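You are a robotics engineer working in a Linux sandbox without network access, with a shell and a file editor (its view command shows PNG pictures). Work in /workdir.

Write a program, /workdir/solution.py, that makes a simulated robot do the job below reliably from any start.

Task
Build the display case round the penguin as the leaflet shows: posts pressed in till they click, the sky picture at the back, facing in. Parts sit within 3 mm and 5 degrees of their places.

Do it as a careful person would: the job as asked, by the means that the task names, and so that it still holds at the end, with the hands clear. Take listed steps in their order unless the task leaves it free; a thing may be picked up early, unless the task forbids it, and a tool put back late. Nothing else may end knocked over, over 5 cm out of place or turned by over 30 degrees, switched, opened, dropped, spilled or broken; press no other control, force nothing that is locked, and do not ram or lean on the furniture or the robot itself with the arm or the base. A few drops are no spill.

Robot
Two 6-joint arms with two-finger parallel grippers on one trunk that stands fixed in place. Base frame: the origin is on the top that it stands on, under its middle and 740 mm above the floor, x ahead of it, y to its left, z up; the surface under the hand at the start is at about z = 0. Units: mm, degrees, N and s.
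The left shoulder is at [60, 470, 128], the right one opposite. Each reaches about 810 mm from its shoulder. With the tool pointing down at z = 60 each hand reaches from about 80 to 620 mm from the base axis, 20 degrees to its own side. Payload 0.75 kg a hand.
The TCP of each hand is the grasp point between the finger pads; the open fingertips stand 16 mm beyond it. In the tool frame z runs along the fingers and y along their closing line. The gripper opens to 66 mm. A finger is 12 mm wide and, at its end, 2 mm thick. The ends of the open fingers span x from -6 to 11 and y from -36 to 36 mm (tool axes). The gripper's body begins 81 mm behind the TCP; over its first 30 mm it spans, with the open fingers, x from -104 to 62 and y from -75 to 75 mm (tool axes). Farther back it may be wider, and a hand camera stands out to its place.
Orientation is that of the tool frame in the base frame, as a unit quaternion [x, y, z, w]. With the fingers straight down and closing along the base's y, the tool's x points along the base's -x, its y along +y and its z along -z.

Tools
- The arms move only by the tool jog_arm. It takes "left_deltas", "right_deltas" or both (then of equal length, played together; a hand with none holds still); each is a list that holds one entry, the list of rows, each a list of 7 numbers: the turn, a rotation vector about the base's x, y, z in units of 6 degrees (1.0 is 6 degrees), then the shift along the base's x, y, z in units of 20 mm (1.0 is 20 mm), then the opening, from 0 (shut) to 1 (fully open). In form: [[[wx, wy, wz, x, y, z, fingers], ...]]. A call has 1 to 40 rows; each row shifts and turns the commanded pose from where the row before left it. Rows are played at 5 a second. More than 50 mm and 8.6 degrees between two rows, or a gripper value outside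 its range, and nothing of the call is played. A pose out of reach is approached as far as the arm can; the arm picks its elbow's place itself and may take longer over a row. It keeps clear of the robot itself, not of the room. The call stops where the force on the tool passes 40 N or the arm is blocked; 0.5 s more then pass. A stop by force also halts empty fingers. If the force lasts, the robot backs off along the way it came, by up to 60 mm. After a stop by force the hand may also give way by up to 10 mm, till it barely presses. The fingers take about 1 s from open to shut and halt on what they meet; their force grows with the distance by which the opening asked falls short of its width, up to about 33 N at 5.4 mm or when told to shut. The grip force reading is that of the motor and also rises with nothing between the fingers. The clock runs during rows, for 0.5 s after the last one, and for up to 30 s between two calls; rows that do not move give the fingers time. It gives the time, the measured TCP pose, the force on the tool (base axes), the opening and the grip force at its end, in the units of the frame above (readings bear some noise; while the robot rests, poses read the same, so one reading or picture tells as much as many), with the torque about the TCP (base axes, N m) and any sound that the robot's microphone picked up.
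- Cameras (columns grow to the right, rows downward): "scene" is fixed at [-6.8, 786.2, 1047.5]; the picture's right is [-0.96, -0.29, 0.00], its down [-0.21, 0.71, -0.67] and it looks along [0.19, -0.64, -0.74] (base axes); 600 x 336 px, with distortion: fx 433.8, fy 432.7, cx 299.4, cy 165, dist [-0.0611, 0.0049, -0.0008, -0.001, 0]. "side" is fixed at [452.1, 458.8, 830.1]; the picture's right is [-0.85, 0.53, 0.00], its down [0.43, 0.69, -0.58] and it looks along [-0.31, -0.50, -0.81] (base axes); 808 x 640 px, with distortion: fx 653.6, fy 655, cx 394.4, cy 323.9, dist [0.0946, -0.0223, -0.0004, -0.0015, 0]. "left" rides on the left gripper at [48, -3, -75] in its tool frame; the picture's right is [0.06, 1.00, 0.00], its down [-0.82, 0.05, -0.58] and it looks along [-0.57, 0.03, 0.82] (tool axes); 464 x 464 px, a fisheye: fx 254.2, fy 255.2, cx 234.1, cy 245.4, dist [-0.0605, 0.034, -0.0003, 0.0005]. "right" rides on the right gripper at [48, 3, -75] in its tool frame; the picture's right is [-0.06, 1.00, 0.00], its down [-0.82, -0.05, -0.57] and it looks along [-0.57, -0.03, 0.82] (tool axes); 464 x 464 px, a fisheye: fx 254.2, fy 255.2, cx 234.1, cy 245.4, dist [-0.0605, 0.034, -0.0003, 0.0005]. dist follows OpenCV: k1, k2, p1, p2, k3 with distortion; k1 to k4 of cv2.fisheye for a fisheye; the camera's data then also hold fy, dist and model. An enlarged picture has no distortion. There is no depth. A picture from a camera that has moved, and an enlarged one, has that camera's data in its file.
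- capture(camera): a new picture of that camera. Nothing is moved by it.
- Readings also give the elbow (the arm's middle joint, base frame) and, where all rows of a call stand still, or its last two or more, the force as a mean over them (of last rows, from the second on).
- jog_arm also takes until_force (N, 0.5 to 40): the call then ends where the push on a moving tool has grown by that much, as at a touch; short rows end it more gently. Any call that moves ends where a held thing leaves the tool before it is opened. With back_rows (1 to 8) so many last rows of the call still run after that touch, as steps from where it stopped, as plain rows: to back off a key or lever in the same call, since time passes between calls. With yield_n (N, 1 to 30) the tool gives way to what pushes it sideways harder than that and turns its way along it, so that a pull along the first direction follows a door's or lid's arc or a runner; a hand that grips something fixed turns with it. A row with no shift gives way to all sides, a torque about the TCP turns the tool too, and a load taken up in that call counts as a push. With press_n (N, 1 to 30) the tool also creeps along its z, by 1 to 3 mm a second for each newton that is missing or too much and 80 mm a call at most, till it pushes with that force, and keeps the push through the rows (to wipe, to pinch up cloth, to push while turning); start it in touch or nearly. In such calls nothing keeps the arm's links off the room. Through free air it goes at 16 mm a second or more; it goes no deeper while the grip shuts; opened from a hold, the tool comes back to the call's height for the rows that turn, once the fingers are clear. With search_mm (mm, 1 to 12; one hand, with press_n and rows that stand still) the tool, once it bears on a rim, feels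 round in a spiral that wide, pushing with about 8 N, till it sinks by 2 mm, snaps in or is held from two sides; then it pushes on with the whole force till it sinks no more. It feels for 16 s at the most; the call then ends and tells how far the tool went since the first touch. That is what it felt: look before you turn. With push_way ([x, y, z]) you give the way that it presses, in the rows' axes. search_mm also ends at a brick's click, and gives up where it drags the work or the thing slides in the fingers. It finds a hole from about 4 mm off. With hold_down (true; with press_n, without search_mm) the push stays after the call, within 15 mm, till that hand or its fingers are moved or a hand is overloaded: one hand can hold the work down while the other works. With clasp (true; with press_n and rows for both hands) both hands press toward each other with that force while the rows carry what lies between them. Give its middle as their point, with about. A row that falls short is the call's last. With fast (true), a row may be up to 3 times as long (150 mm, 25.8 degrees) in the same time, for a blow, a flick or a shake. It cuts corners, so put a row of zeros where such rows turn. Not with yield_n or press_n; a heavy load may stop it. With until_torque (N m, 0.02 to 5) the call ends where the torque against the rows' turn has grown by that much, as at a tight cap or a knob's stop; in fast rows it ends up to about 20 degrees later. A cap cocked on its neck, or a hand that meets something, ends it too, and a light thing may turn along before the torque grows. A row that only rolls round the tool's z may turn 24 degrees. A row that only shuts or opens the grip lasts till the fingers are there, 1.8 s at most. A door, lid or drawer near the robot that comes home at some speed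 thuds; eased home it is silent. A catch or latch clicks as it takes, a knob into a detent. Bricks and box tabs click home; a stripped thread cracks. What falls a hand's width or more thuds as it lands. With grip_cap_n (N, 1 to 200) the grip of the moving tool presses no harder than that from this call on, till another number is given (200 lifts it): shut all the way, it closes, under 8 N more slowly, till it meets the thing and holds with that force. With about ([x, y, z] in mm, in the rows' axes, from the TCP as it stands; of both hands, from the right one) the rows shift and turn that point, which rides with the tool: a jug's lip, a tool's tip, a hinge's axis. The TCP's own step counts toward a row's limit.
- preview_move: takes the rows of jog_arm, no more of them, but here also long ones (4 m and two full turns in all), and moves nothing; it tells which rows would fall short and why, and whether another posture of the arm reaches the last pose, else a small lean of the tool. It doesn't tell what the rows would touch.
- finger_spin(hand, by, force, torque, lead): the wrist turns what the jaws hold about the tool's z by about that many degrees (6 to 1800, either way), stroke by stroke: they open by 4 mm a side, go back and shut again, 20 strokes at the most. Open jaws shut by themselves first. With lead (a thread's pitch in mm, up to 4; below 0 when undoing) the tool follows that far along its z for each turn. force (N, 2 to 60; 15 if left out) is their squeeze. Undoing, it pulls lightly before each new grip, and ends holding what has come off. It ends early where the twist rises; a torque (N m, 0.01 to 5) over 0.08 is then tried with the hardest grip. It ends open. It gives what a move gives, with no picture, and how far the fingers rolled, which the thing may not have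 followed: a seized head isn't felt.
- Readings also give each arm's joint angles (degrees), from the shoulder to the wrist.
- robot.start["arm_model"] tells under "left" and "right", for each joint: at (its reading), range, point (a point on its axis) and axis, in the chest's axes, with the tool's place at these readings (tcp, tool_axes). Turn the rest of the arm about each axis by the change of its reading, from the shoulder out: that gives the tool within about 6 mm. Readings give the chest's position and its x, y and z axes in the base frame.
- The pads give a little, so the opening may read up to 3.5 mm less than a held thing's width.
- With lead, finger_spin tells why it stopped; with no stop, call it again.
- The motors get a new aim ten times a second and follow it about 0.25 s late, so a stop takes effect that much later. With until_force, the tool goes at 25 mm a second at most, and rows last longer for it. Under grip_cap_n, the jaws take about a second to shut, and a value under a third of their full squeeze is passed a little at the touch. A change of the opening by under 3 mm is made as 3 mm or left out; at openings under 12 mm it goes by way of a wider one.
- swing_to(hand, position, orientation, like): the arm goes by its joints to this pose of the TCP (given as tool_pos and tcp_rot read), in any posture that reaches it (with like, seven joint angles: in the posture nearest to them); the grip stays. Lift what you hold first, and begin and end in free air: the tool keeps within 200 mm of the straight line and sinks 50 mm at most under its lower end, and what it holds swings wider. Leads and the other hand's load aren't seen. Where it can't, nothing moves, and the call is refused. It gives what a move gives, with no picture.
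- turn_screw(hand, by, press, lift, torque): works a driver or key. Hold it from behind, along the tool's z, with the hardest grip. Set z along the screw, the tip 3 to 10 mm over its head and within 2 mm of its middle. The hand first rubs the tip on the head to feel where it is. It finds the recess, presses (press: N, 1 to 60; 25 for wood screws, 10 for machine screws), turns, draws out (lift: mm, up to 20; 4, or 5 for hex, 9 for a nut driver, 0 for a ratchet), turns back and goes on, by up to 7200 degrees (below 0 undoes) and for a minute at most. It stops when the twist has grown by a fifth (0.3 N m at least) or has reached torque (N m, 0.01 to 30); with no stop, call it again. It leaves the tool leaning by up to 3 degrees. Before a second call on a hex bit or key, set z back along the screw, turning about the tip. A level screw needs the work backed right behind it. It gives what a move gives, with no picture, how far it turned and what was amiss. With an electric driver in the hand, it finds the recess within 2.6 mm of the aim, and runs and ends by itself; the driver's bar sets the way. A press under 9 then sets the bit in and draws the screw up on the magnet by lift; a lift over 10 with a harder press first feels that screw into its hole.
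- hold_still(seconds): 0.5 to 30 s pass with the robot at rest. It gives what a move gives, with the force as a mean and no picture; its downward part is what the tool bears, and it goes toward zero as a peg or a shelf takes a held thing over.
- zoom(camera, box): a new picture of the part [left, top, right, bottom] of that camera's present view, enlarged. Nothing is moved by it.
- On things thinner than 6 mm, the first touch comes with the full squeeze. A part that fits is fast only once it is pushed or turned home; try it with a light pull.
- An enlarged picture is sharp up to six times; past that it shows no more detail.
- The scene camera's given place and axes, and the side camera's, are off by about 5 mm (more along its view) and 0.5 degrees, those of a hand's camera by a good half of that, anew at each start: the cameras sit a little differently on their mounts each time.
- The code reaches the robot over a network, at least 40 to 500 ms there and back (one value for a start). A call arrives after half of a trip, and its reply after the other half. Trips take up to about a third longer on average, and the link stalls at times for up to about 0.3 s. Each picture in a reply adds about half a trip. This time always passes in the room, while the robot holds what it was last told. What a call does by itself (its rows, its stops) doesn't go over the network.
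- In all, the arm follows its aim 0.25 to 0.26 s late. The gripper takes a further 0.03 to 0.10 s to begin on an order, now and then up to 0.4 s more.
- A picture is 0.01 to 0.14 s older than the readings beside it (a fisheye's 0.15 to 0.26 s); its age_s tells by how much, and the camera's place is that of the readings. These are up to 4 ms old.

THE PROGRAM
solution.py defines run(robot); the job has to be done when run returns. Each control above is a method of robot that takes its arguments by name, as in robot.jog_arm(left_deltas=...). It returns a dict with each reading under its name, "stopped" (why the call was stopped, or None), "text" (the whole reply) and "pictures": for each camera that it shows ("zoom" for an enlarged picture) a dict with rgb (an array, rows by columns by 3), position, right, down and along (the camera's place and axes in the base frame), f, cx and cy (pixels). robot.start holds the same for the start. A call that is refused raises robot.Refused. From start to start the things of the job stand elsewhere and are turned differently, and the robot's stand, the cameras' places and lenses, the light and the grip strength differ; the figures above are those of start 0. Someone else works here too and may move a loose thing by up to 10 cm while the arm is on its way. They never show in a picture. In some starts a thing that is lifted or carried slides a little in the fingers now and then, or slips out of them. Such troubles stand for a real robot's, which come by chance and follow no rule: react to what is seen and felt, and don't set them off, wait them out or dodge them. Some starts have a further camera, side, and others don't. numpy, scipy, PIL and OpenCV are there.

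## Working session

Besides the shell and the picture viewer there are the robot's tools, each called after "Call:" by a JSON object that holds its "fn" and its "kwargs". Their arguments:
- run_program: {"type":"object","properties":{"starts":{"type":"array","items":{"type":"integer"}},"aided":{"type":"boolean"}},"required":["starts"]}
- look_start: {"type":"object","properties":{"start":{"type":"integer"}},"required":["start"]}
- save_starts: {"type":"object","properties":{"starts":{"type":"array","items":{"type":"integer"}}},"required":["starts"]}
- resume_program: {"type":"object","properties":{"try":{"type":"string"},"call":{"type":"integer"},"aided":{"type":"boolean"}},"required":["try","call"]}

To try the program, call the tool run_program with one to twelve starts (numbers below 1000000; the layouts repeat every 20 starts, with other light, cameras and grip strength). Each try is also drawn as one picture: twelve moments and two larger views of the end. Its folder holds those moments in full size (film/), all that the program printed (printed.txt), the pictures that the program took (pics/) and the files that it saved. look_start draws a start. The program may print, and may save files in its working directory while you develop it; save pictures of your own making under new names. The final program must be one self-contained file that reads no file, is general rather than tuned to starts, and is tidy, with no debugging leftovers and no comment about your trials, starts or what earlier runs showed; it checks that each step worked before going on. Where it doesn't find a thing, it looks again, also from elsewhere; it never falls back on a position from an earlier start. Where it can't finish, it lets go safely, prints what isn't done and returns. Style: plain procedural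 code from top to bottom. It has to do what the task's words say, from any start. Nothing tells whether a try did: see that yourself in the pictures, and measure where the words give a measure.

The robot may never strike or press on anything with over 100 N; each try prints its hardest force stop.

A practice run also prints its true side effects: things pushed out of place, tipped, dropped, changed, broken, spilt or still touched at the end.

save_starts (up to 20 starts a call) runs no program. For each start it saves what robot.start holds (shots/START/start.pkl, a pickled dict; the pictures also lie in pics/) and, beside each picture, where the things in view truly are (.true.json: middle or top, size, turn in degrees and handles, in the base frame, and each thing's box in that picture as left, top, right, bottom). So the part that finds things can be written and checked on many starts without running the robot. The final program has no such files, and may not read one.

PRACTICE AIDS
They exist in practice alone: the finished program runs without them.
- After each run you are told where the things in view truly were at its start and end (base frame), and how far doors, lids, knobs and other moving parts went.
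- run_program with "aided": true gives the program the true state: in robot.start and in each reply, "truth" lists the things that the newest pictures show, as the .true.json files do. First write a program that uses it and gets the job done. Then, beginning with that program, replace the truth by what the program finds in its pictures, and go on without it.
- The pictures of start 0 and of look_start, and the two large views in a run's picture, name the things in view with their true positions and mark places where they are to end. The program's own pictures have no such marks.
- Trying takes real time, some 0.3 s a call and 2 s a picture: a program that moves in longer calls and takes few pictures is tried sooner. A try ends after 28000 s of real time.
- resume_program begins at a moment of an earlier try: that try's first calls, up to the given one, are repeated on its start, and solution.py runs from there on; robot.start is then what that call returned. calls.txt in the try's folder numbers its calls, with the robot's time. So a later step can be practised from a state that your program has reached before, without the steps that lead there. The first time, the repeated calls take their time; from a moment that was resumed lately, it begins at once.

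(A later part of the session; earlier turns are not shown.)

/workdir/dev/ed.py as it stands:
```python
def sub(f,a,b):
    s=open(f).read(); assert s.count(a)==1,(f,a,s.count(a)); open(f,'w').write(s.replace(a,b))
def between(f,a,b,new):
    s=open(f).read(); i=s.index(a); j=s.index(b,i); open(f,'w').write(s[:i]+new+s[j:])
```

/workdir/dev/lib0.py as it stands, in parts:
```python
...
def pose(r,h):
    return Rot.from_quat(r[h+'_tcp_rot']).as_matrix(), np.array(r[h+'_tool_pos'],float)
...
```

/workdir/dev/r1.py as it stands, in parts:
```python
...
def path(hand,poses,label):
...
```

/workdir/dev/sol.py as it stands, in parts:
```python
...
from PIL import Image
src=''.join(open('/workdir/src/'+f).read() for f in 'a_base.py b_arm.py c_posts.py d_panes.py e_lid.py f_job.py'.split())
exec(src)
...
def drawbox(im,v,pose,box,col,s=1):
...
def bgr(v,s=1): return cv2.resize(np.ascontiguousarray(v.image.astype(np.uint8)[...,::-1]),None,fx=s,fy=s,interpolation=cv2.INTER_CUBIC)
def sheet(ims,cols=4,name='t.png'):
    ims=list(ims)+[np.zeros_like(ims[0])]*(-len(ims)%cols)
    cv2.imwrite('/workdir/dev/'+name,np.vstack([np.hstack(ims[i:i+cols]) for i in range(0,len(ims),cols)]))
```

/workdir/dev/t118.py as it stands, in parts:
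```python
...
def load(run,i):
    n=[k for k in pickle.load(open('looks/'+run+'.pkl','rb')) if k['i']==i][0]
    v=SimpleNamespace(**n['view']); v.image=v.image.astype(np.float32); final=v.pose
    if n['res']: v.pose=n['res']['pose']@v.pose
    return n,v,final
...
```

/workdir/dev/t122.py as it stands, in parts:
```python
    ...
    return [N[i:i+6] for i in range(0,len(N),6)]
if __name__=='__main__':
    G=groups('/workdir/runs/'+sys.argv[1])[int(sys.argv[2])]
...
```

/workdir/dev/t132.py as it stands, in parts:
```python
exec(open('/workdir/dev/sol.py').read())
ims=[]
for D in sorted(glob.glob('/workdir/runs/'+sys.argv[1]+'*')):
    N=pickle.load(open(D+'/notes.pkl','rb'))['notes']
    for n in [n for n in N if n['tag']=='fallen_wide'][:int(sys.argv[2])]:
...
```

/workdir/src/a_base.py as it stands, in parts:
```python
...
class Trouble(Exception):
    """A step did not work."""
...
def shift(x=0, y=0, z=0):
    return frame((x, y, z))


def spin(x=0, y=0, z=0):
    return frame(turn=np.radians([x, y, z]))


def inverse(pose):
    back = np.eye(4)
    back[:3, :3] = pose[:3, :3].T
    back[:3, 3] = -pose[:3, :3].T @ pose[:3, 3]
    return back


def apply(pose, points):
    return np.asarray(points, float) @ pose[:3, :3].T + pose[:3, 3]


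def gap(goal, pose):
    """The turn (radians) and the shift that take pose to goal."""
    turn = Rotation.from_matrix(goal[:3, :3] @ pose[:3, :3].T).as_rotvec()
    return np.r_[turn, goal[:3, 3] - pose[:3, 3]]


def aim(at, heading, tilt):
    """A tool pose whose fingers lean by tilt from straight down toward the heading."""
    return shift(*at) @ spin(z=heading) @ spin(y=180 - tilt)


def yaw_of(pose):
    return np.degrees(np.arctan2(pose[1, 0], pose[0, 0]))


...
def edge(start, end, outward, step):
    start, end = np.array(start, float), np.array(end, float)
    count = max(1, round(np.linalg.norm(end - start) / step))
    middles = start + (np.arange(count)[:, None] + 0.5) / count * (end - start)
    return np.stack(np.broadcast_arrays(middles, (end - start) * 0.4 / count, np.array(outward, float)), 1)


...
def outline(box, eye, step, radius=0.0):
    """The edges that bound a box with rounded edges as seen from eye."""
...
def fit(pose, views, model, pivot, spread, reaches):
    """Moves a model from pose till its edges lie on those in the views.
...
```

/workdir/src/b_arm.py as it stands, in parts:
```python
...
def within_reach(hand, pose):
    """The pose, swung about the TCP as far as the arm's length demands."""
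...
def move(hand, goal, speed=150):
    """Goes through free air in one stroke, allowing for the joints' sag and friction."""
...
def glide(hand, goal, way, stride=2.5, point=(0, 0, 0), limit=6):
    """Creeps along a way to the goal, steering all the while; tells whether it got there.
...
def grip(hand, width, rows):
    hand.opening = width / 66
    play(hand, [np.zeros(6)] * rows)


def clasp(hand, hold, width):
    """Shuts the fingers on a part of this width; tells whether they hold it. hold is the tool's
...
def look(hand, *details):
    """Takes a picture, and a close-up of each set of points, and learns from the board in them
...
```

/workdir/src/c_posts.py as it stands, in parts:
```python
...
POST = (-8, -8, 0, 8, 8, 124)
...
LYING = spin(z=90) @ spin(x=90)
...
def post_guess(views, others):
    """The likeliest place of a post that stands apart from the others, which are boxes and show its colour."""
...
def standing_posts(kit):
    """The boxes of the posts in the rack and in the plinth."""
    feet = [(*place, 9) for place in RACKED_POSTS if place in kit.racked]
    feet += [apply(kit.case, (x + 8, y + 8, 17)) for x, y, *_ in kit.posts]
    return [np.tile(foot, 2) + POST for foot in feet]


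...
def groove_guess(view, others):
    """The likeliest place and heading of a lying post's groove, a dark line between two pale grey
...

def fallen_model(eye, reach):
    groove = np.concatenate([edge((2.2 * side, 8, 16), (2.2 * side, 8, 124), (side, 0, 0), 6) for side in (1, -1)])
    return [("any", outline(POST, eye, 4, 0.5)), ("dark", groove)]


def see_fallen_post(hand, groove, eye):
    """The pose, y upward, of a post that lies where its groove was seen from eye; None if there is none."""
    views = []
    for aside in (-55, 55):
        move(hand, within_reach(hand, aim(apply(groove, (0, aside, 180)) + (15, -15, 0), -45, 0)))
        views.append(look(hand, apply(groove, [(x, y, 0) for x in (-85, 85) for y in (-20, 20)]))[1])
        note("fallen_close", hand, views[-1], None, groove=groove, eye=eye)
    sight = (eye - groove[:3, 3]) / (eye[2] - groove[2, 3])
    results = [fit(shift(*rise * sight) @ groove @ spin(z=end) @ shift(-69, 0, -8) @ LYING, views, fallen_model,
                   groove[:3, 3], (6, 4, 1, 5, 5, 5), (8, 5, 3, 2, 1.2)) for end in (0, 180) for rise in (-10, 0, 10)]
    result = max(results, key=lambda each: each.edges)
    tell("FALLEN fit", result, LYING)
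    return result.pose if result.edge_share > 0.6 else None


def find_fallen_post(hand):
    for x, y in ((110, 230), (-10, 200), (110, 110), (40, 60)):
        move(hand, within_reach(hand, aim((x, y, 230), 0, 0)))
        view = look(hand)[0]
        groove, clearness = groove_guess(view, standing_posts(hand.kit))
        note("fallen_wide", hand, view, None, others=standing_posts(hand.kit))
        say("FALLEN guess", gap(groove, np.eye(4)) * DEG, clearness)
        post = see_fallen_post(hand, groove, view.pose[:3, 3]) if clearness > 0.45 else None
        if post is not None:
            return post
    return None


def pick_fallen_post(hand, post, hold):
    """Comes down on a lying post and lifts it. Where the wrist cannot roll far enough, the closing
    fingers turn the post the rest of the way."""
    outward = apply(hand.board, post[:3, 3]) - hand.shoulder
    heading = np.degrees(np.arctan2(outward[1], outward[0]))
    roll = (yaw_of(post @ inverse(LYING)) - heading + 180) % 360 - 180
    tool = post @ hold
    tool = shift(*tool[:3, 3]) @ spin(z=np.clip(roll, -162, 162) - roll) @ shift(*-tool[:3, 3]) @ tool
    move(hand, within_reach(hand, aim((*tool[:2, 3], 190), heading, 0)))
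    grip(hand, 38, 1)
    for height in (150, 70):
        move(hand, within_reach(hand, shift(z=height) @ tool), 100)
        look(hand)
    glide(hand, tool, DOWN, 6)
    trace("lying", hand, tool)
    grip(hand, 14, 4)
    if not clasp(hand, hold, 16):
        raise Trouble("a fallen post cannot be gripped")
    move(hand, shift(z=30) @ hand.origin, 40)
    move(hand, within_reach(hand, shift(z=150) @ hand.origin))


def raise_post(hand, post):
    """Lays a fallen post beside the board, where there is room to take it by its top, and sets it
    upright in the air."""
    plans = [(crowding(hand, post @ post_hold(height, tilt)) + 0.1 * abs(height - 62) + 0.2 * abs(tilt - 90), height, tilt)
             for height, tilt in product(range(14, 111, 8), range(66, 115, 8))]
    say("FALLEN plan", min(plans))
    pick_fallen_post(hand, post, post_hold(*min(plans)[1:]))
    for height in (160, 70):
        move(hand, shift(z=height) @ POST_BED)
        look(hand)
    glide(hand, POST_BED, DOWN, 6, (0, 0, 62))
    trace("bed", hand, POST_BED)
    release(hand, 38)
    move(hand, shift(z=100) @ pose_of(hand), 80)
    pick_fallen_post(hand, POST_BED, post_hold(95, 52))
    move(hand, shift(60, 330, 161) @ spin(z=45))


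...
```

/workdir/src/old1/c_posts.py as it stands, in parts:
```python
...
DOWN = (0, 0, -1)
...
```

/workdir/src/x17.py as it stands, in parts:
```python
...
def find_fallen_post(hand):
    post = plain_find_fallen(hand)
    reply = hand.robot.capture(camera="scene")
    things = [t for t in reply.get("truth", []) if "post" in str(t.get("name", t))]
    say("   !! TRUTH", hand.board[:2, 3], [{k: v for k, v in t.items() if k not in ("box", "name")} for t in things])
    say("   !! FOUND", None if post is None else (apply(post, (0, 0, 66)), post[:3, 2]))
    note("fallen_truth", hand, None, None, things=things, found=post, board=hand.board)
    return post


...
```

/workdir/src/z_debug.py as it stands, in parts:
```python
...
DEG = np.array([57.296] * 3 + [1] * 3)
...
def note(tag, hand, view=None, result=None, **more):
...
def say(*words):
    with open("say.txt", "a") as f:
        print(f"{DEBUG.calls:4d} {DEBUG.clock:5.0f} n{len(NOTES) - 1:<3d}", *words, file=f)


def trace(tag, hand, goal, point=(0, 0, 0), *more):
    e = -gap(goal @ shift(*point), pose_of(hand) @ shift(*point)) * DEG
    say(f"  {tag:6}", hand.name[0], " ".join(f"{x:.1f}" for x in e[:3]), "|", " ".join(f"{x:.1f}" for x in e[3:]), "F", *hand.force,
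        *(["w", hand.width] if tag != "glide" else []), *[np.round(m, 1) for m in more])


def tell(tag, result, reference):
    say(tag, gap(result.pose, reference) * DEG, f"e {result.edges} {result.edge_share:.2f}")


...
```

```bash
cd /workdir; cat > dev/sp <<'E'
#!/bin/bash
for r in /workdir/runs/$1*; do echo "== ${r##*start}"; grep -E "INJECT|FALLEN|STRAY|RETRY|DONE|FAILED|lying|bed|NOT|LOST|!!|post [01]" $r/say.txt | grep -vE "TRUTH|FOUND|snap|injected" | sed 's/  */ /g; s/\[ /[/' | awk '{$2="";print}' | cut -c1-120; done
E
chmod +x dev/sp; dev/sp 052
```

```text
== 705
30  n4 !! INJECT [7.84 10.37 0. 60.44 121.66 161. ]
31  n4 !! left thud None
42  n7 STRAY guess [153. 7. 17.]
48  n15 STRAY fit [-0. 0. 34.65 151.28 6.32 15.85] e 63 0.40
50  n17 FALLEN guess [0. 0. 110. 125.9 0.75 28. ] 0.6261805
56  n23 FALLEN fit [0.74 -1.38 -70.2 100.7 71.73 16.8 ] e 134 0.74
57  n24 FALLEN plan (np.float64(1.6), 46, 90)
75  n26 lying l 0.4 0.4 -0.0 | -1.3 1.1 0.5 F -4.7 5.2 -0.6 w 37.9
98  n28 bed l -0.3 -0.3 -0.3 | 0.2 -0.1 0.8 F -0.1 -0.4 10.9 w 15.1
120  n30 lying l -0.0 0.5 0.1 | -1.3 0.0 -0.1 F -2.4 -0.4 1.8 w 38.1
134  n37 post 0.83 [-0.18 0.27 -0.41 1.2 -1.43 -26.04] e 91 0.93
138  n42 post 0.83 [-0.36 0.31 -0.36 1.16 -1.38 -26.14] e 91 0.93
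156  n43 !! DONE
174  n45 !! INJECT [-8.56 -9.78 0. 76.83 234.01 111.14]
187  n48 STRAY guess [156. 7. 17.]
193  n56 STRAY fit [-0. 0. 59.84 146.51 8.77 18.95] e 55 0.35
195  n58 FALLEN guess [0. 0. 54. 128.75 295.97 28. ] 0.9027986
201  n64 FALLEN fit [0.56 9.76 52.48 88.84 243.7 35.41] e 201 0.88
202  n65 FALLEN plan (np.float64(0.0), 62, 90)
222  n67 lying l -0.1 0.2 0.0 | -0.6 0.5 -0.1 F -0.6 -1.1 1.8 w 37.9
244  n69 bed l 0.0 -0.1 -0.1 | 0.0 0.3 -0.0 F 0.0 0.5 1.7 w 14.8
265  n71 lying l 0.2 0.0 -0.2 | 0.0 -0.2 0.0 F 1.3 0.1 1.5 w 37.9
279  n78 post 0.86 [0.25 -0.45 0.01 0.71 0.2 -0.3 ] e 89 0.91
290  n83 post 0.84 [0.01 -0.38 0.15 0.71 0.15 -0.31] e 88 0.90
315  n84 !! DONE
332  n86 !! INJECT [-3.37 12.56 0. 79.41 179.23 154.85]
333  n86 !! left thud None
345  n89 STRAY guess [159. 1. 31.]
351  n97 STRAY fit [-0. 0. 34.79 147.88 6.31 37.66] e 45 0.29
353  n99 FALLEN guess [0. 0. 24. 12.2 152.59 28. ] 0.8685788
359  n105 FALLEN fit [12.28 -2.76 -154.2 74.09 183.28 35.33] e 224 0.98
360  n106 FALLEN plan (np.float64(2.4000000000000004), 86, 90)
379  n108 lying l 0.5 0.2 -0.2 | 0.1 -0.1 -0.6 F 0.0 0.5 1.0 w 37.9
400  n110 bed l 0.0 -0.2 -0.4 | 0.7 0.1 6.7 F 0.2 0.1 9.4 w 15.1
422  n112 lying l -0.2 0.1 0.3 | -0.6 0.4 -0.3 F -0.7 -1.3 1.7 w 38.1
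436  n119 post 0.80 [0.37 -0.24 0.12 0.42 0.9 0.95] e 83 0.85
448  n124 post 0.82 [0.19 -0.16 0.05 0.29 1.06 0.96] e 87 0.89
472  n125 !! DONE
489  n127 !! INJECT [-9.89 -8.43 0. 63.86 120.24 161. ]
490  n127 !! left thud None
502  n130 STRAY guess [156. 4. 31.]
508  n138 STRAY fit [-0. 0. 33.91 145.86 8.14 35.98] e 48 0.31
510  n140 FALLEN guess [0. 0. 144. 7.53 118.91 28. ] 0.5656148
516  n146 FALLEN fit [1.26 3.71 -37.33 -45.61 157.61 22.8 ] e 146 0.64
517  n147 FALLEN plan (np.float64(15.600000000000001), 14, 114)
536  n149 lying l 0.2 0.1 0.2 | -0.4 0.8 0.4 F 1.1 -0.1 2.5 w 37.9
558  n151 bed l -0.1 -0.4 0.1 | 1.3 -0.0 1.1 F -2.5 -0.3 13.4 w 15.1
580  n153 lying l -0.2 0.0 0.2 | 0.1 0.2 -0.5 F 0.7 0.0 2.1 w 38.1
594  n160 post 0.65 [4.39 0.03 0.08 1.83 1.79 -22.17] e 83 0.85
599  n165 post 0.63 [7.13 0.04 0.3 2.26 4.17 -26. ] e 77 0.79
614  n166 NOT IN
619  n170 post 0.47 [6.01 -1.98 0.48 5.58 0.87 -14.65] e 77 0.79
632  n175 post 0.54 [8.78 -1.28 0.12 4.95 4.29 -24.83] e 78 0.80
645  n176 NOT IN
650  n180 post 0.41 [9.88 0.15 0.27 2.92 7.22 -16.07] e 59 0.60
650  n181 NOT SEEN
656  n185 post 0.44 [11.39 0.43 0.45 2.62 9.16 -14.41] e 46 0.45
656  n186 NOT SEEN
657  n186 RETRY a post does not click into its socket
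673  n194 post 0.59 [6.76 0.05 -0.11 1.59 3.33 -29.16] e 85 0.87
683  n199 post 0.66 [6.18 -0.05 0.09 1.9 4.95 -24.21] e 83 0.85
699  n200 NOT IN
704  n204 post 0.62 [4.77 -0.01 -0.13 2.29 0.2 -28.17] e 84 0.86
716  n209 post 0.64 [9.28 0.61 0.43 1.9 6.59 -27.22] e 74 0.76
716  n210 NOT IN
721  n214 post 0.57 [4.93 -0.13 0.13 2.81 -0.33 -27.19] e 83 0.85
733  n219 post 0.64 [6.77 0.08 0.09 2.47 3.68 -30.79] e 84 0.86
749  n220 NOT IN
754  n224 post 0.57 [4.72 -0.1 -0.15 3.34 -1.77 -32.24] e 84 0.86
765  n229 post 0.64 [8.12 0.54 0.09 1.8 5.24 -26.16] e 71 0.72
765  n230 NOT IN
765  n230 RETRY a post does not click into its socket
771  n231 !! FAILED
== 712
29  n4 !! INJECT [12.98 -0.71 0. 57.21 139.7 161. ]
30  n4 !! left thud None
41  n7 STRAY guess [159. 202. 31.]
47  n15 STRAY fit [0. -0. 47.06 163.61 196.42 30.6 ] e 51 0.33
49  n17 FALLEN guess [0. 0. 120. 81.5 53.85 28. ] 0.7398808
55  n23 FALLEN fit [8.47 5.12 -62.62 50.28 118.71 35.84] e 192 0.93
56  n24 FALLEN plan (np.float64(13.641124475957621), 102, 106)
78  n26 lying l -0.0 -0.2 0.1 | -0.1 -0.0 0.6 F -2.2 2.3 3.1 w 38.0
100  n28 bed l 0.2 0.3 0.0 | -1.2 0.6 0.7 F 0.0 1.5 1.7 w 15.2
122  n30 lying l 0.2 0.1 -0.2 | -0.7 0.1 -1.1 F -0.9 -0.2 1.6 w 38.0
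136  n37 post 0.86 [-0.07 -0.1 -0.11 0.21 1.48 0.65] e 91 0.93
146  n42 post 0.81 [1.29 -0.52 0.46 0.46 2.14 -0.17] e 93 0.95
169  n43 !! DONE
186  n45 !! INJECT [-3.93 -12.39 0. -10.26 80.69 161. ]
187  n45 !! left thud None
199  n48 STRAY guess [159. 205. 31.]
205  n56 STRAY fit [-0. 0. 55.98 151.87 211.68 36.33] e 65 0.42
207  n58 FALLEN guess [0. 0. 86. -30.5 66.35 28. ] 0.58905274
213  n64 FALLEN fit [-0.68 -0.24 85.35 -30.87 0.8 39.6 ] e 159 0.70
214  n65 FALLEN plan (np.float64(0.0), 62, 90)
235  n67 lying l -0.1 0.1 -0.2 | -0.1 0.6 -0.8 F 0.1 0.0 0.9 w 38.0
257  n69 bed l 0.2 0.3 0.0 | -0.4 0.3 0.5 F 0.2 0.6 2.4 w 15.2
278  n71 lying l 0.2 0.3 -0.2 | -1.1 0.7 0.4 F -1.8 0.9 1.4 w 38.4
292  n78 post 0.82 [0.44 0.69 -0.03 -0.14 -2.67 -22.85] e 96 0.98
297  n83 post 0.78 [0.08 0.7 -0.27 0.14 -2.92 -22.98] e 96 0.98
297  n84 NOT IN
302  n88 post 0.79 [-1.1 0.9 -0.33 0.34 -3.48 -23.39] e 93 0.95
317  n93 post 0.79 [-0.07 0.66 0.08 0.79 -2.37 -22.88] e 98 1.00
346  n94 NOT IN
351  n98 post 0.84 [0.02 0.34 -0.17 0.99 -2.85 -22.14] e 94 0.96
363  n103 post 0.81 [-0.52 0.49 0.01 1.11 -2.91 -22.24] e 94 0.96
389  n104 NOT IN
394  n108 post 0.84 [-0.01 0.32 -0.07 1.34 -1.79 -21.63] e 97 0.99
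405  n113 post 0.79 [0.23 0.22 0.11 1.34 -1.96 -21.68] e 96 0.98
433  n114 NOT IN
433  n114 RETRY a post does not click into its socket
449  n122 post 0.82 [-0.46 -0.04 0.3 1.78 -3.41 -20.04] e 94 0.96
461  n127 post 0.79 [-0.72 -0.07 0.15 1.65 -3.39 -20.26] e 97 0.99
487  n128 NOT IN
492  n132 post 0.83 [0.81 0.03 0.13 1.48 -0.61 -20.25] e 94 0.96
504  n137 post 0.79 [1.12 -0.08 0.36 1.62 -0.72 -20.32] e 98 1.00
532  n138 NOT IN
537  n142 post 0.85 [3.16 0.28 0.38 1.03 3.97 -20.52] e 97 0.99
549  n147 post 0.80 [3.51 0.2 0.5 1.22 3.52 -20.63] e 98 1.00
576  n148 NOT IN
581  n152 post 0.82 [6.87 -0.11 0.52 1.79 10.19 -20.71] e 94 0.96
593  n157 post 0.77 [7.55 -0.17 0.95 1.92 9.63 -21.01] e 98 1.00
621  n158 NOT IN
621  n158 RETRY a post does not click into its socket
627  n159 !! FAILED
== 713
30  n4 !! INJECT [-7.78 -10.41 0. 89.93 288.8 156.75]
31  n4 !! left thud None
42  n7 STRAY guess [48. 289. 9.]
48  n15 STRAY fit [0. 0. -3.77 51.73 292.53 6.17] e 75 0.48
50  n17 FALLEN guess [0. 0. 178. 13.08 296.61 28. ] 0.95931673
56  n23 FALLEN fit [-13.6 -0.41 175.19 80.84 290.38 36.23] e 226 0.99
57  n24 FALLEN plan (np.float64(0.0), 62, 90)
77  n26 lying l 0.2 0.1 0.1 | -1.0 1.1 -1.2 F -1.1 0.2 1.6 w 38.2
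99  n28 bed l -26.3 -13.6 33.2 | -251.6 -183.9 -2.3 F 0.3 6.9 20.8 w 15.1
106  n28 LOST 0
109  n29 LOST 108
112  n30 LOST 108
114  n31 RETRY the left hand's camera does not see the board
121  n31 LOST 0
124  n32 LOST 108
127  n33 LOST 108
== 714
30  n4 !! INJECT [-4.45 12.22 0. 76.1 300.1 132.84]
31  n4 !! left thud None
42  n7 STRAY guess [159. 118. 17.]
48  n15 STRAY fit [0. -0. 28.14 161.64 111.72 13.38] e 47 0.30
50  n17 FALLEN guess [0. 0. 0. 4.5 336. 28. ] 0.99248534
56  n23 FALLEN fit [0.07 -0.07 -178.96 73.29 338.09 17.03] e 224 0.98
57  n24 FALLEN plan (np.float64(0.0), 62, 90)
77  n26 lying l 0.1 0.1 -0.0 | -0.1 0.0 -0.7 F 0.5 0.3 2.7 w 38.1
99  n28 bed l 0.0 0.3 -0.2 | -1.7 0.3 -0.9 F -3.4 0.2 4.6 w 15.2
120  n30 lying l 0.1 0.5 -0.3 | -1.1 -0.4 0.4 F -2.2 0.1 1.7 w 38.1
134  n37 post 0.85 [0.03 -0.06 -0.3 0.14 0.27 -1.61] e 90 0.92
145  n42 post 0.85 [0.23 -0.1 -0.27 0.06 0.27 -1.59] e 90 0.92
168  n43 !! DONE
186  n45 !! INJECT [3.55 12.51 0. 83.61 230.27 151.96]
187  n45 !! left thud None
199  n48 STRAY guess [159. 115. 17.]
205  n56 STRAY fit [-0. 0. 93.84 155.58 113.54 13.76] e 52 0.33
207  n58 FALLEN guess [0. 0. 84. 189.68 262.63 28. ] 0.6066582
213  n64 FALLEN fit [0.85 -1.23 -95.95 203.84 330.6 9.51] e 149 0.68
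214  n65 FALLEN plan (np.float64(0.0), 62, 90)
234  n67 lying l -0.2 0.1 0.1 | -0.6 0.0 -0.6 F 0.8 -0.6 1.0 w 38.1
256  n69 bed l 0.1 -0.2 -0.0 | -0.5 -0.0 -0.1 F -0.8 0.1 4.2 w 15.2
278  n71 lying l 0.1 -0.2 0.2 | -0.7 -0.0 -0.6 F 0.9 -0.2 1.3 w 38.1
292  n78 post 0.82 [-0.21 0.16 -0.06 1.17 0.02 -17.04] e 91 0.93
299  n83 post 0.81 [-0.25 0.1 -0.08 1.18 -0.13 -17.14] e 91 0.93
327  n84 NOT IN
332  n88 post 0.86 [-1.87 -0.3 -0.13 0.9 -2.09 -3.93] e 87 0.91
346  n93 post 0.81 [-2.14 -0.11 -0.02 0.76 -2.17 -3.81] e 91 0.93
371  n94 NOT IN
376  n98 post 0.68 [-6.31 -0.35 -0.27 -0.23 -6.33 14.26] e 81 0.88
391  n103 post 0.63 [-5.9 -0.43 -0.22 -0.31 -7.34 13.66] e 90 0.92
409  n104 NOT IN
414  n108 post 0.68 [-9.47 -0.83 -0.38 0.59 -11.37 14.17] e 88 0.90
428  n113 post 0.62 [-8.84 -0.85 -0.24 0.21 -12.24 13.69] e 90 0.92
460  n114 NOT IN
460  n114 RETRY a post does not click into its socket
476  n122 post 0.62 [-9.57 0.12 -0.6 -1.14 -12.86 15.63] e 91 0.93
488  n127 post 0.57 [-9.44 -0.04 -0.46 -0.97 -12.74 15.42] e 90 0.92
513  n128 NOT IN
518  n132 post 0.53 [-10.39 -0.06 -1.01 -1.04 -14.39 14.31] e 80 0.82
529  n137 post 0.50 [-16.23 -0.43 -1.07 -0.19 -21.13 10.91] e 62 0.63
529  n138 NOT IN
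534  n142 post 0.53 [-15.23 -0.74 -1.22 -0.23 -20.05 12.69] e 73 0.74
548  n147 post 0.48 [-10.59 0.05 -1.02 -0.63 -15.66 8.83] e 76 0.78
548  n148 NOT IN
553  n152 post 0.53 [-10.22 -0.07 -0.84 -0.83 -14.52 11.79] e 84 0.86
565  n157 post 0.51 [-10.74 0.09 -0.91 -1.26 -14.74 14.5 ] e 81 0.83
594  n158 NOT IN
594  n158 RETRY a post does not click into its socket
600  n159 !! FAILED
== 715
30  n4 !! INJECT [-8.25 10.05 0. 81.8 281.98 154.83]
31  n4 !! left thud None
42  n7 STRAY guess [159. 1. 17.]
48  n15 STRAY fit [-0. 0. 33.32 157.69 0.83 15.38] e 48 0.31
50  n17 FALLEN guess [0. 0. 152. 23.73 323.68 28. ] 0.9467928
56  n23 FALLEN fit [-14.91 -4.08 149.65 81.65 288.32 37.93] e 216 0.95
57  n24 FALLEN plan (np.float64(0.0), 62, 90)
77  n26 lying l -0.0 0.3 0.2 | 0.1 0.3 -0.8 F -0.4 0.1 2.4 w 38.0
97  n28 bed l -26.3 -16.9 38.4 | -207.5 -183.9 -0.4 F -0.8 8.7 24.2 w 15.2
103  n28 LOST 0
106  n29 LOST 108
111  n31 LOST 0
114  n32 LOST 108
117  n33 LOST 108
119  n34 RETRY the left hand's camera does not see the board
126  n34 LOST 0
129  n35 LOST 108
132  n36 LOST 108
== 717
30  n4 !! INJECT [-9.01 9.37 0. 50.66 86. 161. ]
31  n4 !! left thud None
42  n7 STRAY guess [57. 103. 31.]
48  n15 STRAY fit [-0. 0. 3.61 57.26 101.84 29.12] e 53 0.34
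50  n17 FALLEN guess [0. 0. 88. 184.7 53.48 28. ] 0.3539296
52  n19 FALLEN guess [0. 0. 166. 32.43 99.26 28. ] 0.2370525
54  n21 FALLEN guess [0. 0. 58. 75.05 118.95 28. ] 0.351153
56  n23 FALLEN guess [0. 0. 42. 38.94 71.75 28. ] 0.2637008
102  n30 RETRY a post cannot be gripped
114  n33 STRAY guess [57. 103. 31.]
120  n41 STRAY fit [-0. -0. 27.27 57.14 103.45 32.52] e 52 0.33
122  n43 FALLEN guess [0. 0. 88. 184.7 53.48 28. ] 0.3307025
124  n45 FALLEN guess [0. 0. 168. 22.87 100. 28. ] 0.25149524
126  n47 FALLEN guess [0. 0. 58. 75.05 118.95 28. ] 0.34916183
128  n49 FALLEN guess [0. 0. 88. 180.06 92.66 28. ] 0.24725072
176  n56 RETRY a post cannot be gripped
183  n57 !! FAILED
```

```bash
cd /workdir; cat > dev/t133.py <<'E'
exec(open('/workdir/dev/sol.py').read())
def cases(pats):
    for pat in pats:
      for D in sorted(glob.glob('/workdir/runs/'+pat+'*')):
        N=pickle.load(open(D+'/notes.pkl','rb'))['notes']
        C=[n for n in N if n['tag']=='fallen_close']
        for a,b in zip(C[::2],C[1::2]):
            t=[n for n in N if n['tag']=='fallen_truth' and n['call']>=b['call']]
            vs=[SimpleNamespace(**{**n['view'],'image':n['view']['image'].astype('f')}) for n in (a,b)]
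            yield D[-12:],vs,a['groove'],a['eye'],(t[0] if t else None)
if __name__=='__main__':
    ims=[]
    for name,vs,g,eye,t in cases(['052']):
        for v in vs:
            im=bgr(v); 
            if t and t['found'] is not None: drawbox(im,v,t['found'],(-8,-8,0,8,8,124),(0,0,255)); drawbox(im,v,t['found'],(-3,-3,124,3,3,131),(0,255,0))
            im=cv2.resize(im,(400,400)); cv2.putText(im,name,(5,20),0,.6,(0,255,255),2); ims.append(im)
    sheet(ims,4)
E
python3 dev/t133.py
```

```text
(no output)
```

View /workdir/dev/t.png

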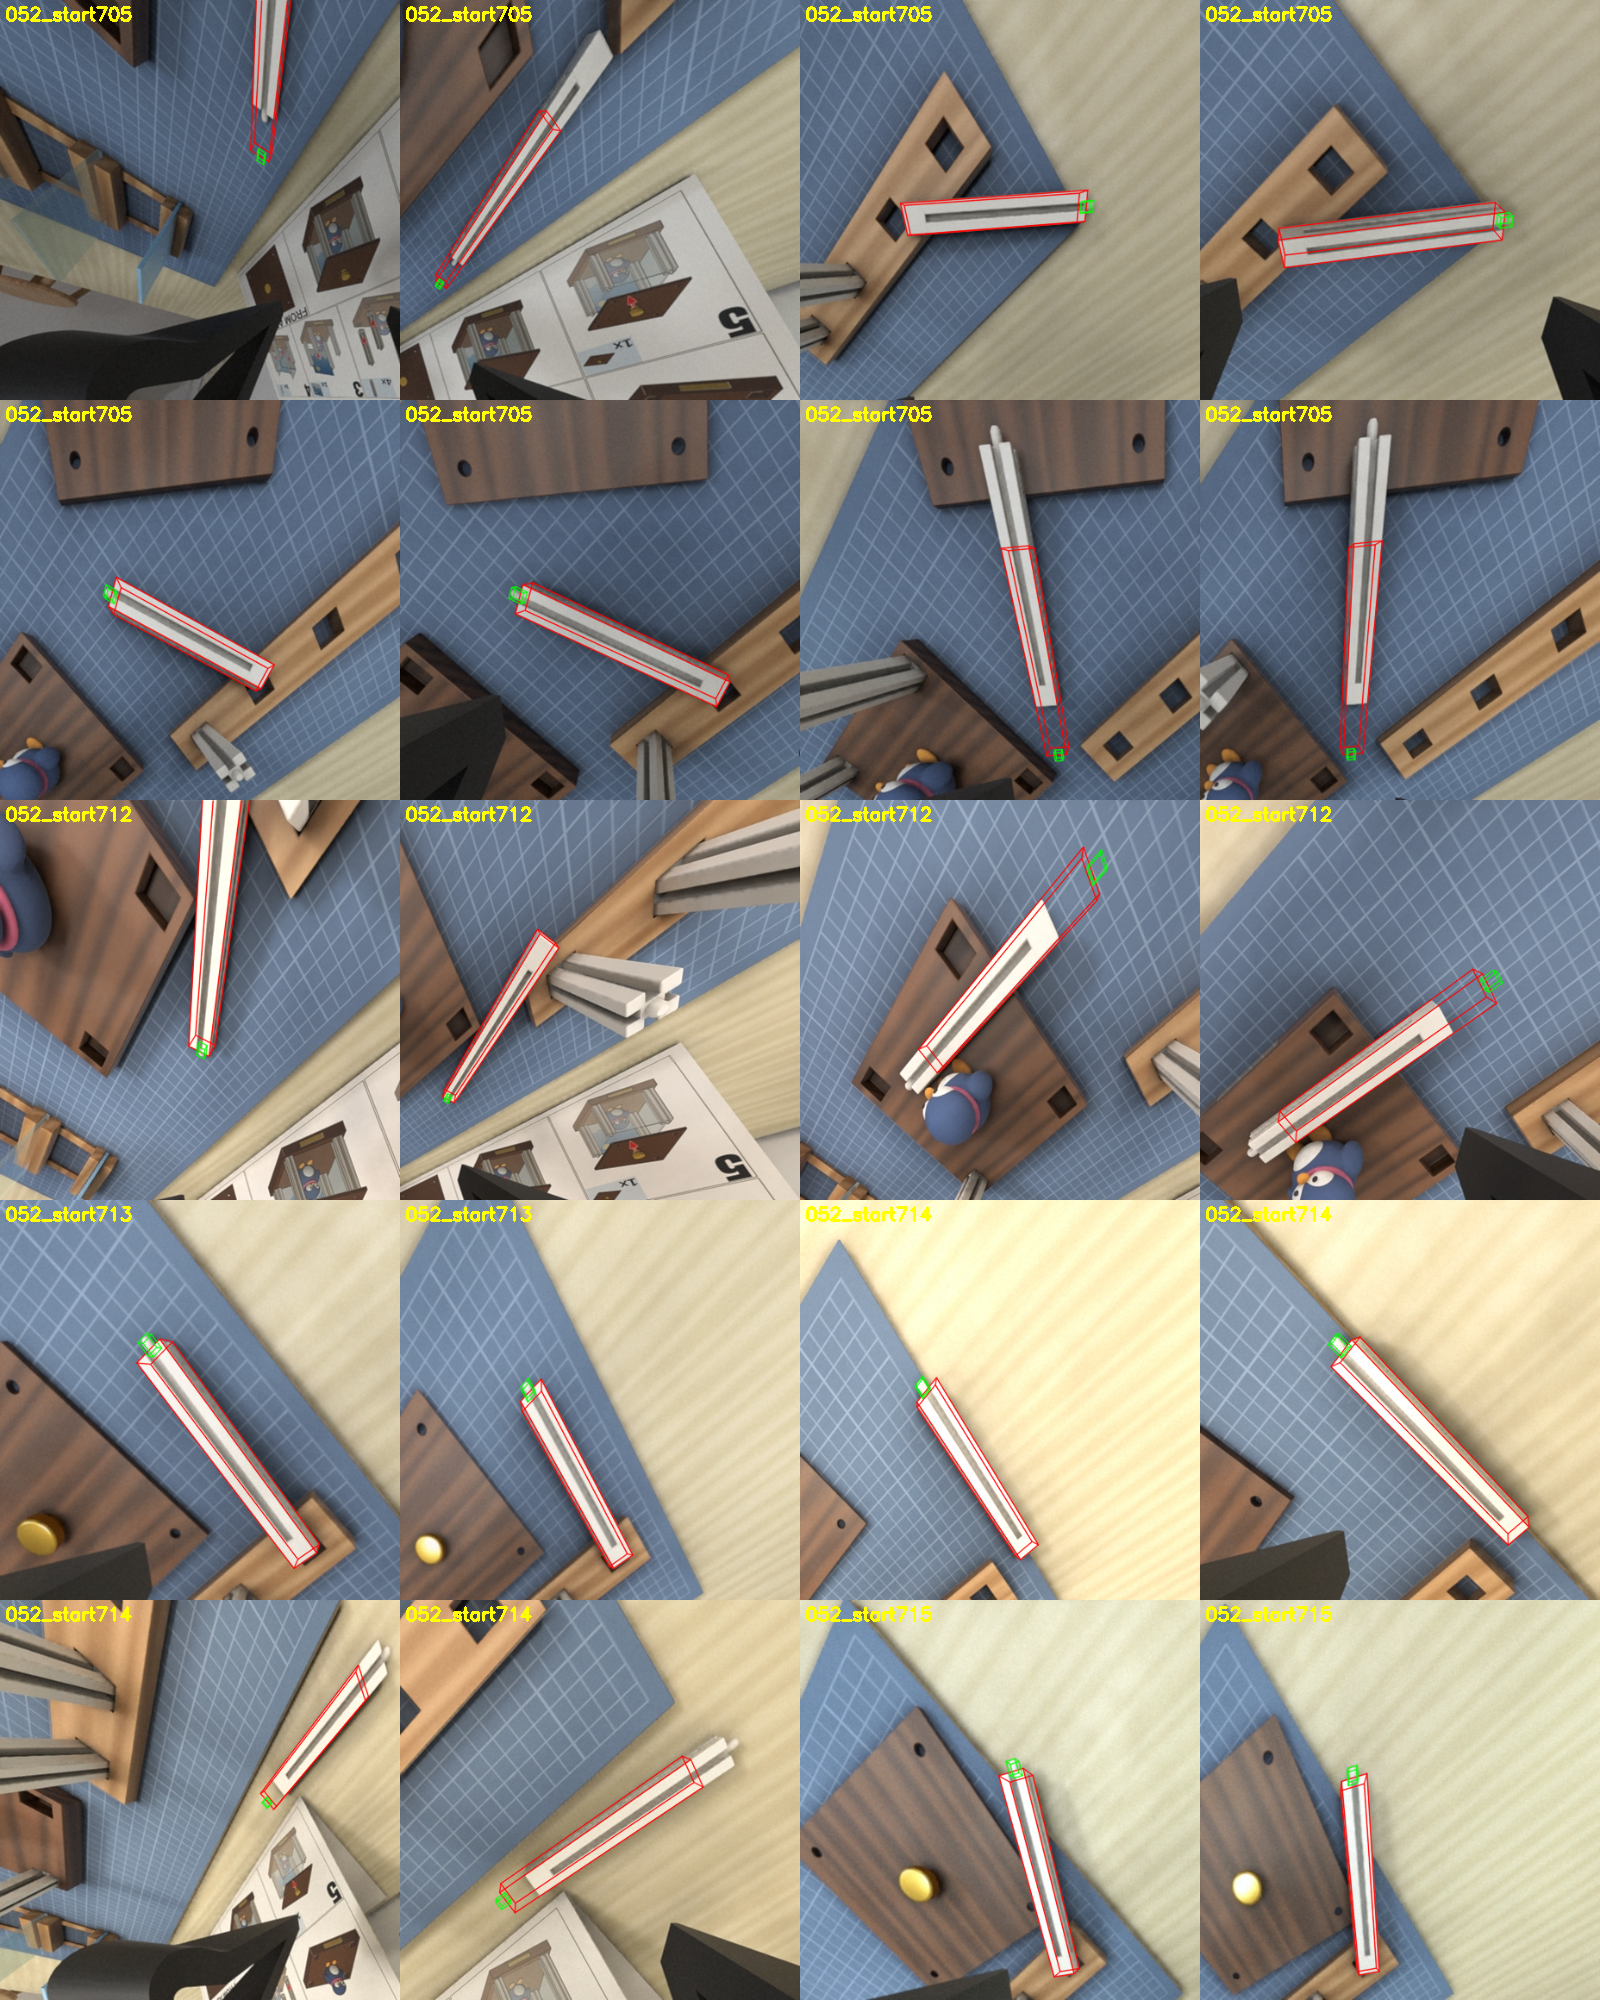

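```bash
cd /workdir/src; PYTHONPATH=../dev python3 - <<'E'
from ed import *
between('c_posts.py','def fallen_model(eye, reach):','def find_fallen_post(hand):','''def fallen_model(eye, reach):
    """A lying post's outline and upper groove. Its peg and the groove's blind end tell top from foot."""
    sides = [edge((2.2 * side, 8, 14), (2.2 * side, 8, 124), (side, 0, 0), 5) for side in (1, -1)]
    peg = outline((-2.5, -2.5, 124, 2.5, 2.5, 131), eye, 1.5, 1)
    return [("any", np.concatenate([outline(POST, eye, 4, 0.5), peg[peg[:, 0, 2] > 125.5]])),
            ("dark", np.concatenate([*sides, edge((-1.5, 8, 14), (1.5, 8, 14), DOWN, 0.6)]))]


def fit_fallen_post(groove, eye, views):
    """Fits a lying post to the views: first for its height, along the line of sight from the eye that
    saw its groove, then for its ends."""
    def best(guesses, reaches):
        return max((fit(guess, views, fallen_model, groove[:3, 3], (6, 4, 1, 5, 5, 5), reaches) for guess in guesses),
                   key=lambda result: result.edges)

    sight = (eye - groove[:3, 3]) / (eye[2] - groove[2, 3])
    rough = best([shift(*rise * sight) @ groove @ shift(-62, 0, -8) @ LYING for rise in (-14, -7, 0, 7, 14)],
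                 (8, 5, 3, 2, 1.2))
    return best([rough.pose @ shift(z=62 + along) @ spin(y=end) @ shift(z=-62)
                 for along in range(-56, 57, 7) for end in (0, 180)], (5, 3, 2, 1.2))


''')
between('c_posts.py','def find_fallen_post(hand):','def pick_fallen_post(hand, post, hold):','''def find_fallen_post(hand):
    """The pose, y upward, of a post that has fallen over; None if none is seen."""
    for x, y in ((110, 230), (-10, 200), (110, 110), (40, 60)):
        move(hand, within_reach(hand, aim((x, y, 230), 0, 0)))
        view = look(hand)[0]
        groove, clearness = groove_guess(view, standing_posts(hand.kit))
        note("fallen_wide", hand, view, None, others=standing_posts(hand.kit))
        say("FALLEN guess", gap(groove, np.eye(4)) * DEG, clearness)
        if clearness < 0.45:
            continue
        close_ups = []
        for aside in (-55, 55):
            move(hand, within_reach(hand, aim(apply(groove, (0, aside, 190)) + (15, -15, 0), -45, 0)))
            close_ups.append(look(hand, apply(groove, [(-110, 0, 0), (110, 0, 0)]))[1])
            note("fallen_close", hand, close_ups[-1], None, groove=groove, eye=view.pose[:3, 3])
        result = fit_fallen_post(groove, view.pose[:3, 3], close_ups)
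        tell("FALLEN fit", result, LYING)
        if result.edge_share > 0.75:
            return result.pose
    return None


''')
between('c_posts.py','def pick_fallen_post(hand, post, hold):','def raise_post(hand, post):','''def pick_fallen_post(hand, post, hold):
    """Comes down on a lying post and lifts it, beginning and ending with the wrist unrolled. Where the
    wrist cannot roll far enough, the closing fingers turn the post the rest of the way."""
    tool = post @ hold
    outward = apply(hand.board, tool[:3, 3]) - hand.shoulder
    heading = np.degrees(np.arctan2(outward[1], outward[0]))
    roll = (yaw_of(post @ inverse(LYING)) - heading + 180) % 360 - 180
    tool = shift(*tool[:3, 3]) @ spin(z=np.clip(roll, -160, 160) - roll) @ shift(*-tool[:3, 3]) @ tool
    unrolled = within_reach(hand, aim((*tool[:2, 3], 190), heading, 0))
    move(hand, unrolled)
    grip(hand, 38, 1)
    for height in (150, 70):
        move(hand, within_reach(hand, shift(z=height) @ tool), 100)
        look(hand)
    glide(hand, tool, DOWN, 6)
    trace("lying", hand, tool)
    grip(hand, 14, 4)
    held = clasp(hand, hold, 16)
    move(hand, shift(z=30) @ tool @ hand.held, 40)
    move(hand, within_reach(hand, shift(z=150) @ tool @ hand.held))
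    move(hand, unrolled @ hand.held)
    if not held:
        raise Trouble("a fallen post cannot be gripped")


''')
E
cat > ../dev/t134.py <<'E'
s=open('/workdir/dev/t133.py').read().split("if __name__")[0]; exec(s)
import time
ims=[]
for name,vs,g,eye,t in cases(sys.argv[1:]):
    t0=time.time(); r=fit_fallen_post(g,eye,vs); dt=time.time()-t0
    f=fit(r.pose@shift(z=62)@spin(y=180)@shift(z=-62),vs,fallen_model,g[:3,3],(6,4,1,5,5,5),(5,3,2,1.2))
    tr=[x for x in t['things'] if x['tilt']>5] if t else []
    print(name,f'{r.edges} {r.edge_share:.2f} flip {f.edges} {dt:.1f}s', apply(r.pose,(0,0,65.5))+np.r_[np.round((t['board'][:2,3]+(25,0))/50)*50-(25,0),0] if t else '', 'tilt',round(np.degrees(np.arccos(r.pose[2,2]))), [(x['centre'],x['tilt']) for x in tr])
    for v in vs:
        im=bgr(v); drawbox(im,v,r.pose,(-8,-8,0,8,8,124),(0,0,255)); drawbox(im,v,r.pose,(-2.5,-2.5,124,2.5,2.5,131),(0,255,0))
        im=cv2.resize(im,(300,300)); cv2.putText(im,name,(5,20),0,.6,(0,255,255),2); ims.append(im)
sheet(ims,6)
E
python3 ../dev/t134.py 052
```

```text
052_start705 188 0.93 flip 151 1.0s [438.39  86.54  16.91] tilt 89 [([438.0, 86.0, 17.0], 90)]
052_start705 278 0.99 flip 244 1.1s [452.5  345.76  26.36] tilt 98 [([452.0, 346.0, 27.0], 98)]
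052_start705 270 0.96 flip 237 1.2s [340.73 205.25  25.96] tilt 98 [([341.0, 205.0, 26.0], 98)]
052_start705 269 0.95 flip 233 1.1s [295.77 195.12  21.27] tilt 86 [([296.0, 195.0, 21.0], 86)]
052_start712 231 0.91 flip 200 1.0s [355.24  11.32  26.31] tilt 98 [([355.0, 11.0, 26.0], 98)]
052_start712 261 0.93 flip 233 1.0s [247.03 -13.95  39.28] tilt 90 [([247.0, -14.0, 39.0], 90)]
052_start713 271 0.96 flip 240 1.0s [291.29 295.29  26.14] tilt 99 [([291.0, 295.0, 26.0], 99)]
052_start714 276 0.98 flip 244 1.0s [332.82 386.9   16.95] tilt 90 [([333.0, 387.0, 17.0], 90)]
052_start714 232 0.85 flip 204 1.1s [524.77 340.31   9.36] tilt 90 [([524.0, 341.0, 8.0], 90)]
052_start715 257 0.91 flip 236 1.1s [300.92 320.82  26.74] tilt 100 [([301.0, 321.0, 26.0], 100)]
```

```bash
cd /workdir/src; cat > ../dev/t135.py <<'E'
exec(open('/workdir/dev/sol.py').read())
import time
def model(eye, reach):
    return [("any", outline(POST, eye, 4, 0.5))]
def best(guesses, views, reaches):
    return max((fit(g, views, model, apply(g,(0,0,62)), (5,5,8,4,4,4), reaches) for g in guesses), key=lambda r: r.edges)
ims=[]
for pat in sys.argv[1:]:
  for D in sorted(glob.glob('/workdir/runs/'+pat+'*')):
    if not os.path.exists(D+'/notes.pkl'): continue
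    N=pickle.load(open(D+'/notes.pkl','rb'))['notes']
    V=lambda n:SimpleNamespace(**{**n['view'],'image':n['view']['image'].astype('f')})
    for i,n in enumerate(N):
        if n['tag']!='stray0': continue
        rest=[m for m in N[i:i+12] if m['tag'] in('stray1','stray2','stray3')]
        if len(rest)<3: continue
        others=n['others'] if 'others' in n else [np.tile(f,2)+POST for f in n['feet']]
        guess=post_guess([V(n),V(rest[0])],others); vs=[V(m) for m in rest[1:3]]
        t0=time.time()
        r=best([guess@shift(z=62)@spin(x,y)@shift(z=-62)@spin(z=yaw) for x,y,yaw in product((0,-12,12),(0,-12,12),(0,30,60))],vs,(10,7,4,3,2,1.2))
        r=best([r.pose@shift(z=z) for z in range(-21,22,7)],vs,(4,3,2,1.2))
        print(D[-12:],guess[:3,3],r.pose[:3,3],r.pose[:3,2],r.edges,round(r.edge_share,2),round(time.time()-t0,1))
        if r.edge_share>.55:
          for v in vs:
            im=bgr(v); drawbox(im,v,r.pose,(-8,-8,0,8,8,124),(0,0,255)); im=cv2.resize(im,(400,400)); cv2.putText(im,D[-12:],(5,20),0,.6,(0,255,255),2); ims.append(im)
sheet(ims,4)
E
python3 ../dev/t135.py 052 040 041 042
```

```text
052_start705 [153.   7.  17.] [153.78   1.32   9.12] [0.01 0.01 1.  ] 78 0.5 0.7
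052_start705 [156.   7.  17.] [150.51  -1.92  28.68] [-0.18  0.33  0.93] 78 0.5 0.7
052_start705 [159.   1.  31.] [152.55  -3.94  41.25] [-0.06  0.15  0.99] 70 0.45 0.6
052_start705 [156.   4.  31.] [153.5   -9.32  18.78] [-0.06  0.15  0.99] 77 0.49 0.6
052_start712 [159. 202.  31.] [164.28 194.82  46.76] [-0.09  0.04  1.  ] 88 0.56 0.6
052_start712 [159. 205.  31.] [160.01 211.59  49.05] [-0.17  0.01  0.99] 68 0.44 0.7
052_start713 [ 48. 289.   9.] [ 64.7  303.46   2.08] [-0.23 -0.2   0.95] 86 0.55 0.6
052_start714 [159. 118.  17.] [132.32  93.57  21.42] [0.37 0.35 0.86] 69 0.44 0.7
052_start714 [159. 115.  17.] [146.54  93.68  30.64] [0.29 0.38 0.88] 73 0.47 0.6
052_start715 [159.   1.  17.] [162.42 -16.01  37.19] [-0.16  0.31  0.94] 70 0.45 0.6
052_start717 [ 57. 103.  31.] [52.75 86.83 10.36] [0.14 0.16 0.98] 88 0.56 0.6
052_start717 [ 57. 103.  31.] [55.49 83.14 25.96] [0.1  0.23 0.97] 83 0.53 0.6
041_start521 [ 84. 292.   9.] [ 78.45 290.92   8.51] [0.01 0.   1.  ] 120 0.77 0.6
041_start521 [ 9. 91.  9.] [11.2  88.02  9.04] [-0.  0.  1.] 155 0.99 0.6
041_start521 [  0. 106.   9.] [ -1.52 107.58   9.13] [-0.  0.  1.] 156 1.0 0.6
041_start521 [ 81. 124.   9.] [ 80.39 120.04  18.92] [0. 0. 1.] 92 0.59 0.6
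041_start521 [ 78. 127.  25.] [ 87.   123.6   29.41] [-0.17  0.08  0.98] 88 0.56 0.6
041_start521 [ 84. 124.   9.] [ 88.58 119.57   9.83] [-0.06  0.03  1.  ] 101 0.65 0.6
041_start522 [ 81. 292.  17.] [ 80.53 290.99  15.32] [-0.02  0.    1.  ] 119 0.76 0.6
041_start522 [ 81. 235.  17.] [ 79.61 235.11  23.73] [ 0. -0.  1.] 101 0.65 0.6
041_start522 [-12. 112.   9.] [ -9.84 111.26   9.43] [-0.  0.  1.] 151 0.97 0.6
041_start522 [-3. 88.  9.] [-4.3  86.69  9.15] [-0.  0.  1.] 155 0.99 0.6
041_start527 [-6. 85.  9.] [-6.61 86.79  9.27] [-0.  0.  1.] 155 0.99 0.6
041_start527 [ 81. 235.   9.] [ 81.17 233.97  13.48] [-0.03  0.02  1.  ] 106 0.68 0.7
041_start527 [-6. 97.  9.] [-4.2  97.63  9.27] [-0.  0.  1.] 156 1.0 0.7
041_start527 [  9. 118.   9.] [ 12.73 115.62   5.86] [-0.  0.  1.] 128 0.82 0.7
041_start527 [ 12. 115.   9.] [ 12.48 116.95   9.05] [0. 0. 1.] 153 0.98 0.7
041_start528 [-12. 121.   9.] [-10.16 120.5    9.21] [-0.  0.  1.] 150 0.96 0.6
041_start528 [-15. 121.   9.] [-16.2  123.17   9.25] [-0.  0.  1.] 156 1.0 0.6
041_start528 [-21.  88.   9.] [-18.3   89.19   9.04] [-0.  0.  1.] 155 0.99 0.6
041_start528 [ 81. 127.   9.] [ 89.33 119.79   8.56] [-0.07  0.04  1.  ] 103 0.66 0.6
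041_start528 [ 84. 124.   9.] [ 84.39 122.24   8.57] [0. 0. 1.] 121 0.78 0.6
041_start528 [ 84. 124.   9.] [ 84.6  125.77  14.88] [-0.  0.  1.] 108 0.69 0.6
041_start533 [147.  34.  25.] [151.04  23.63  40.28] [-0.12  0.19  0.97] 85 0.54 0.6
041_start533 [147.  34.  25.] [157.09  13.47  10.25] [-0.13  0.23  0.96] 82 0.53 0.6
041_start533 [159. 184.  17.] [171.69 189.39  13.04] [-0.25  0.03  0.97] 84 0.54 0.6
042_start521 [ 0. 82.  9.] [ 1.89 81.44  9.13] [-0.  0.  1.] 154 0.99 0.7
042_start528 [-12.  55.  31.] [-11.85  50.46  31.24] [-0.  0.  1.] 155 0.99 0.6
042_start528 [24. 85.  9.] [26.36 82.22  9.01] [-0.  0.  1.] 154 0.99 0.6
042_start533 [24. 49. 31.] [23.25 48.14 31.49] [-0.  0.  1.] 154 0.99 0.6
042_start533 [-9. 85. 17.] [-7.61 86.26  9.39] [-0.  0.  1.] 155 0.99 0.6
042_start533 [12. 91.  9.] [14.55 94.32  9.06] [-0.  0.  1.] 155 0.99 0.6
042_start534 [18. 88.  9.] [19.9  87.91  9.07] [0. 0. 1.] 155 0.99 0.6
042_start534 [-21.  58.  31.] [-19.58  49.65  31.11] [-0. -0.  1.] 130 0.83 0.6
042_start534 [-21.  55.  31.] [-19.65  49.71  31.21] [-0.  0.  1.] 130 0.83 0.6
042_start534 [-21.  55.  31.] [-19.6   49.69  31.16] [-0.  0.  1.] 132 0.85 0.6
042_start535 [-18.  91.  17.] [-16.53  90.53   9.46] [-0.  0.  1.] 155 0.99 0.6
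042_start535 [-27.  82.   9.] [-25.74  83.42   9.48] [-0.  0.  1.] 154 0.99 0.6
```

View /workdir/dev/t.png

```text
read_image /workdir/dev/t.png failed: ret.returncode=1, ret.stderr=b'convert: the picture is 1600x7200 pixels; each side may be at most 4096\n'
```

```bash
cd /workdir/src; ./mk x17.py
```

```text
unused []
long lines [1030, 1253, 1731, 1807]
```

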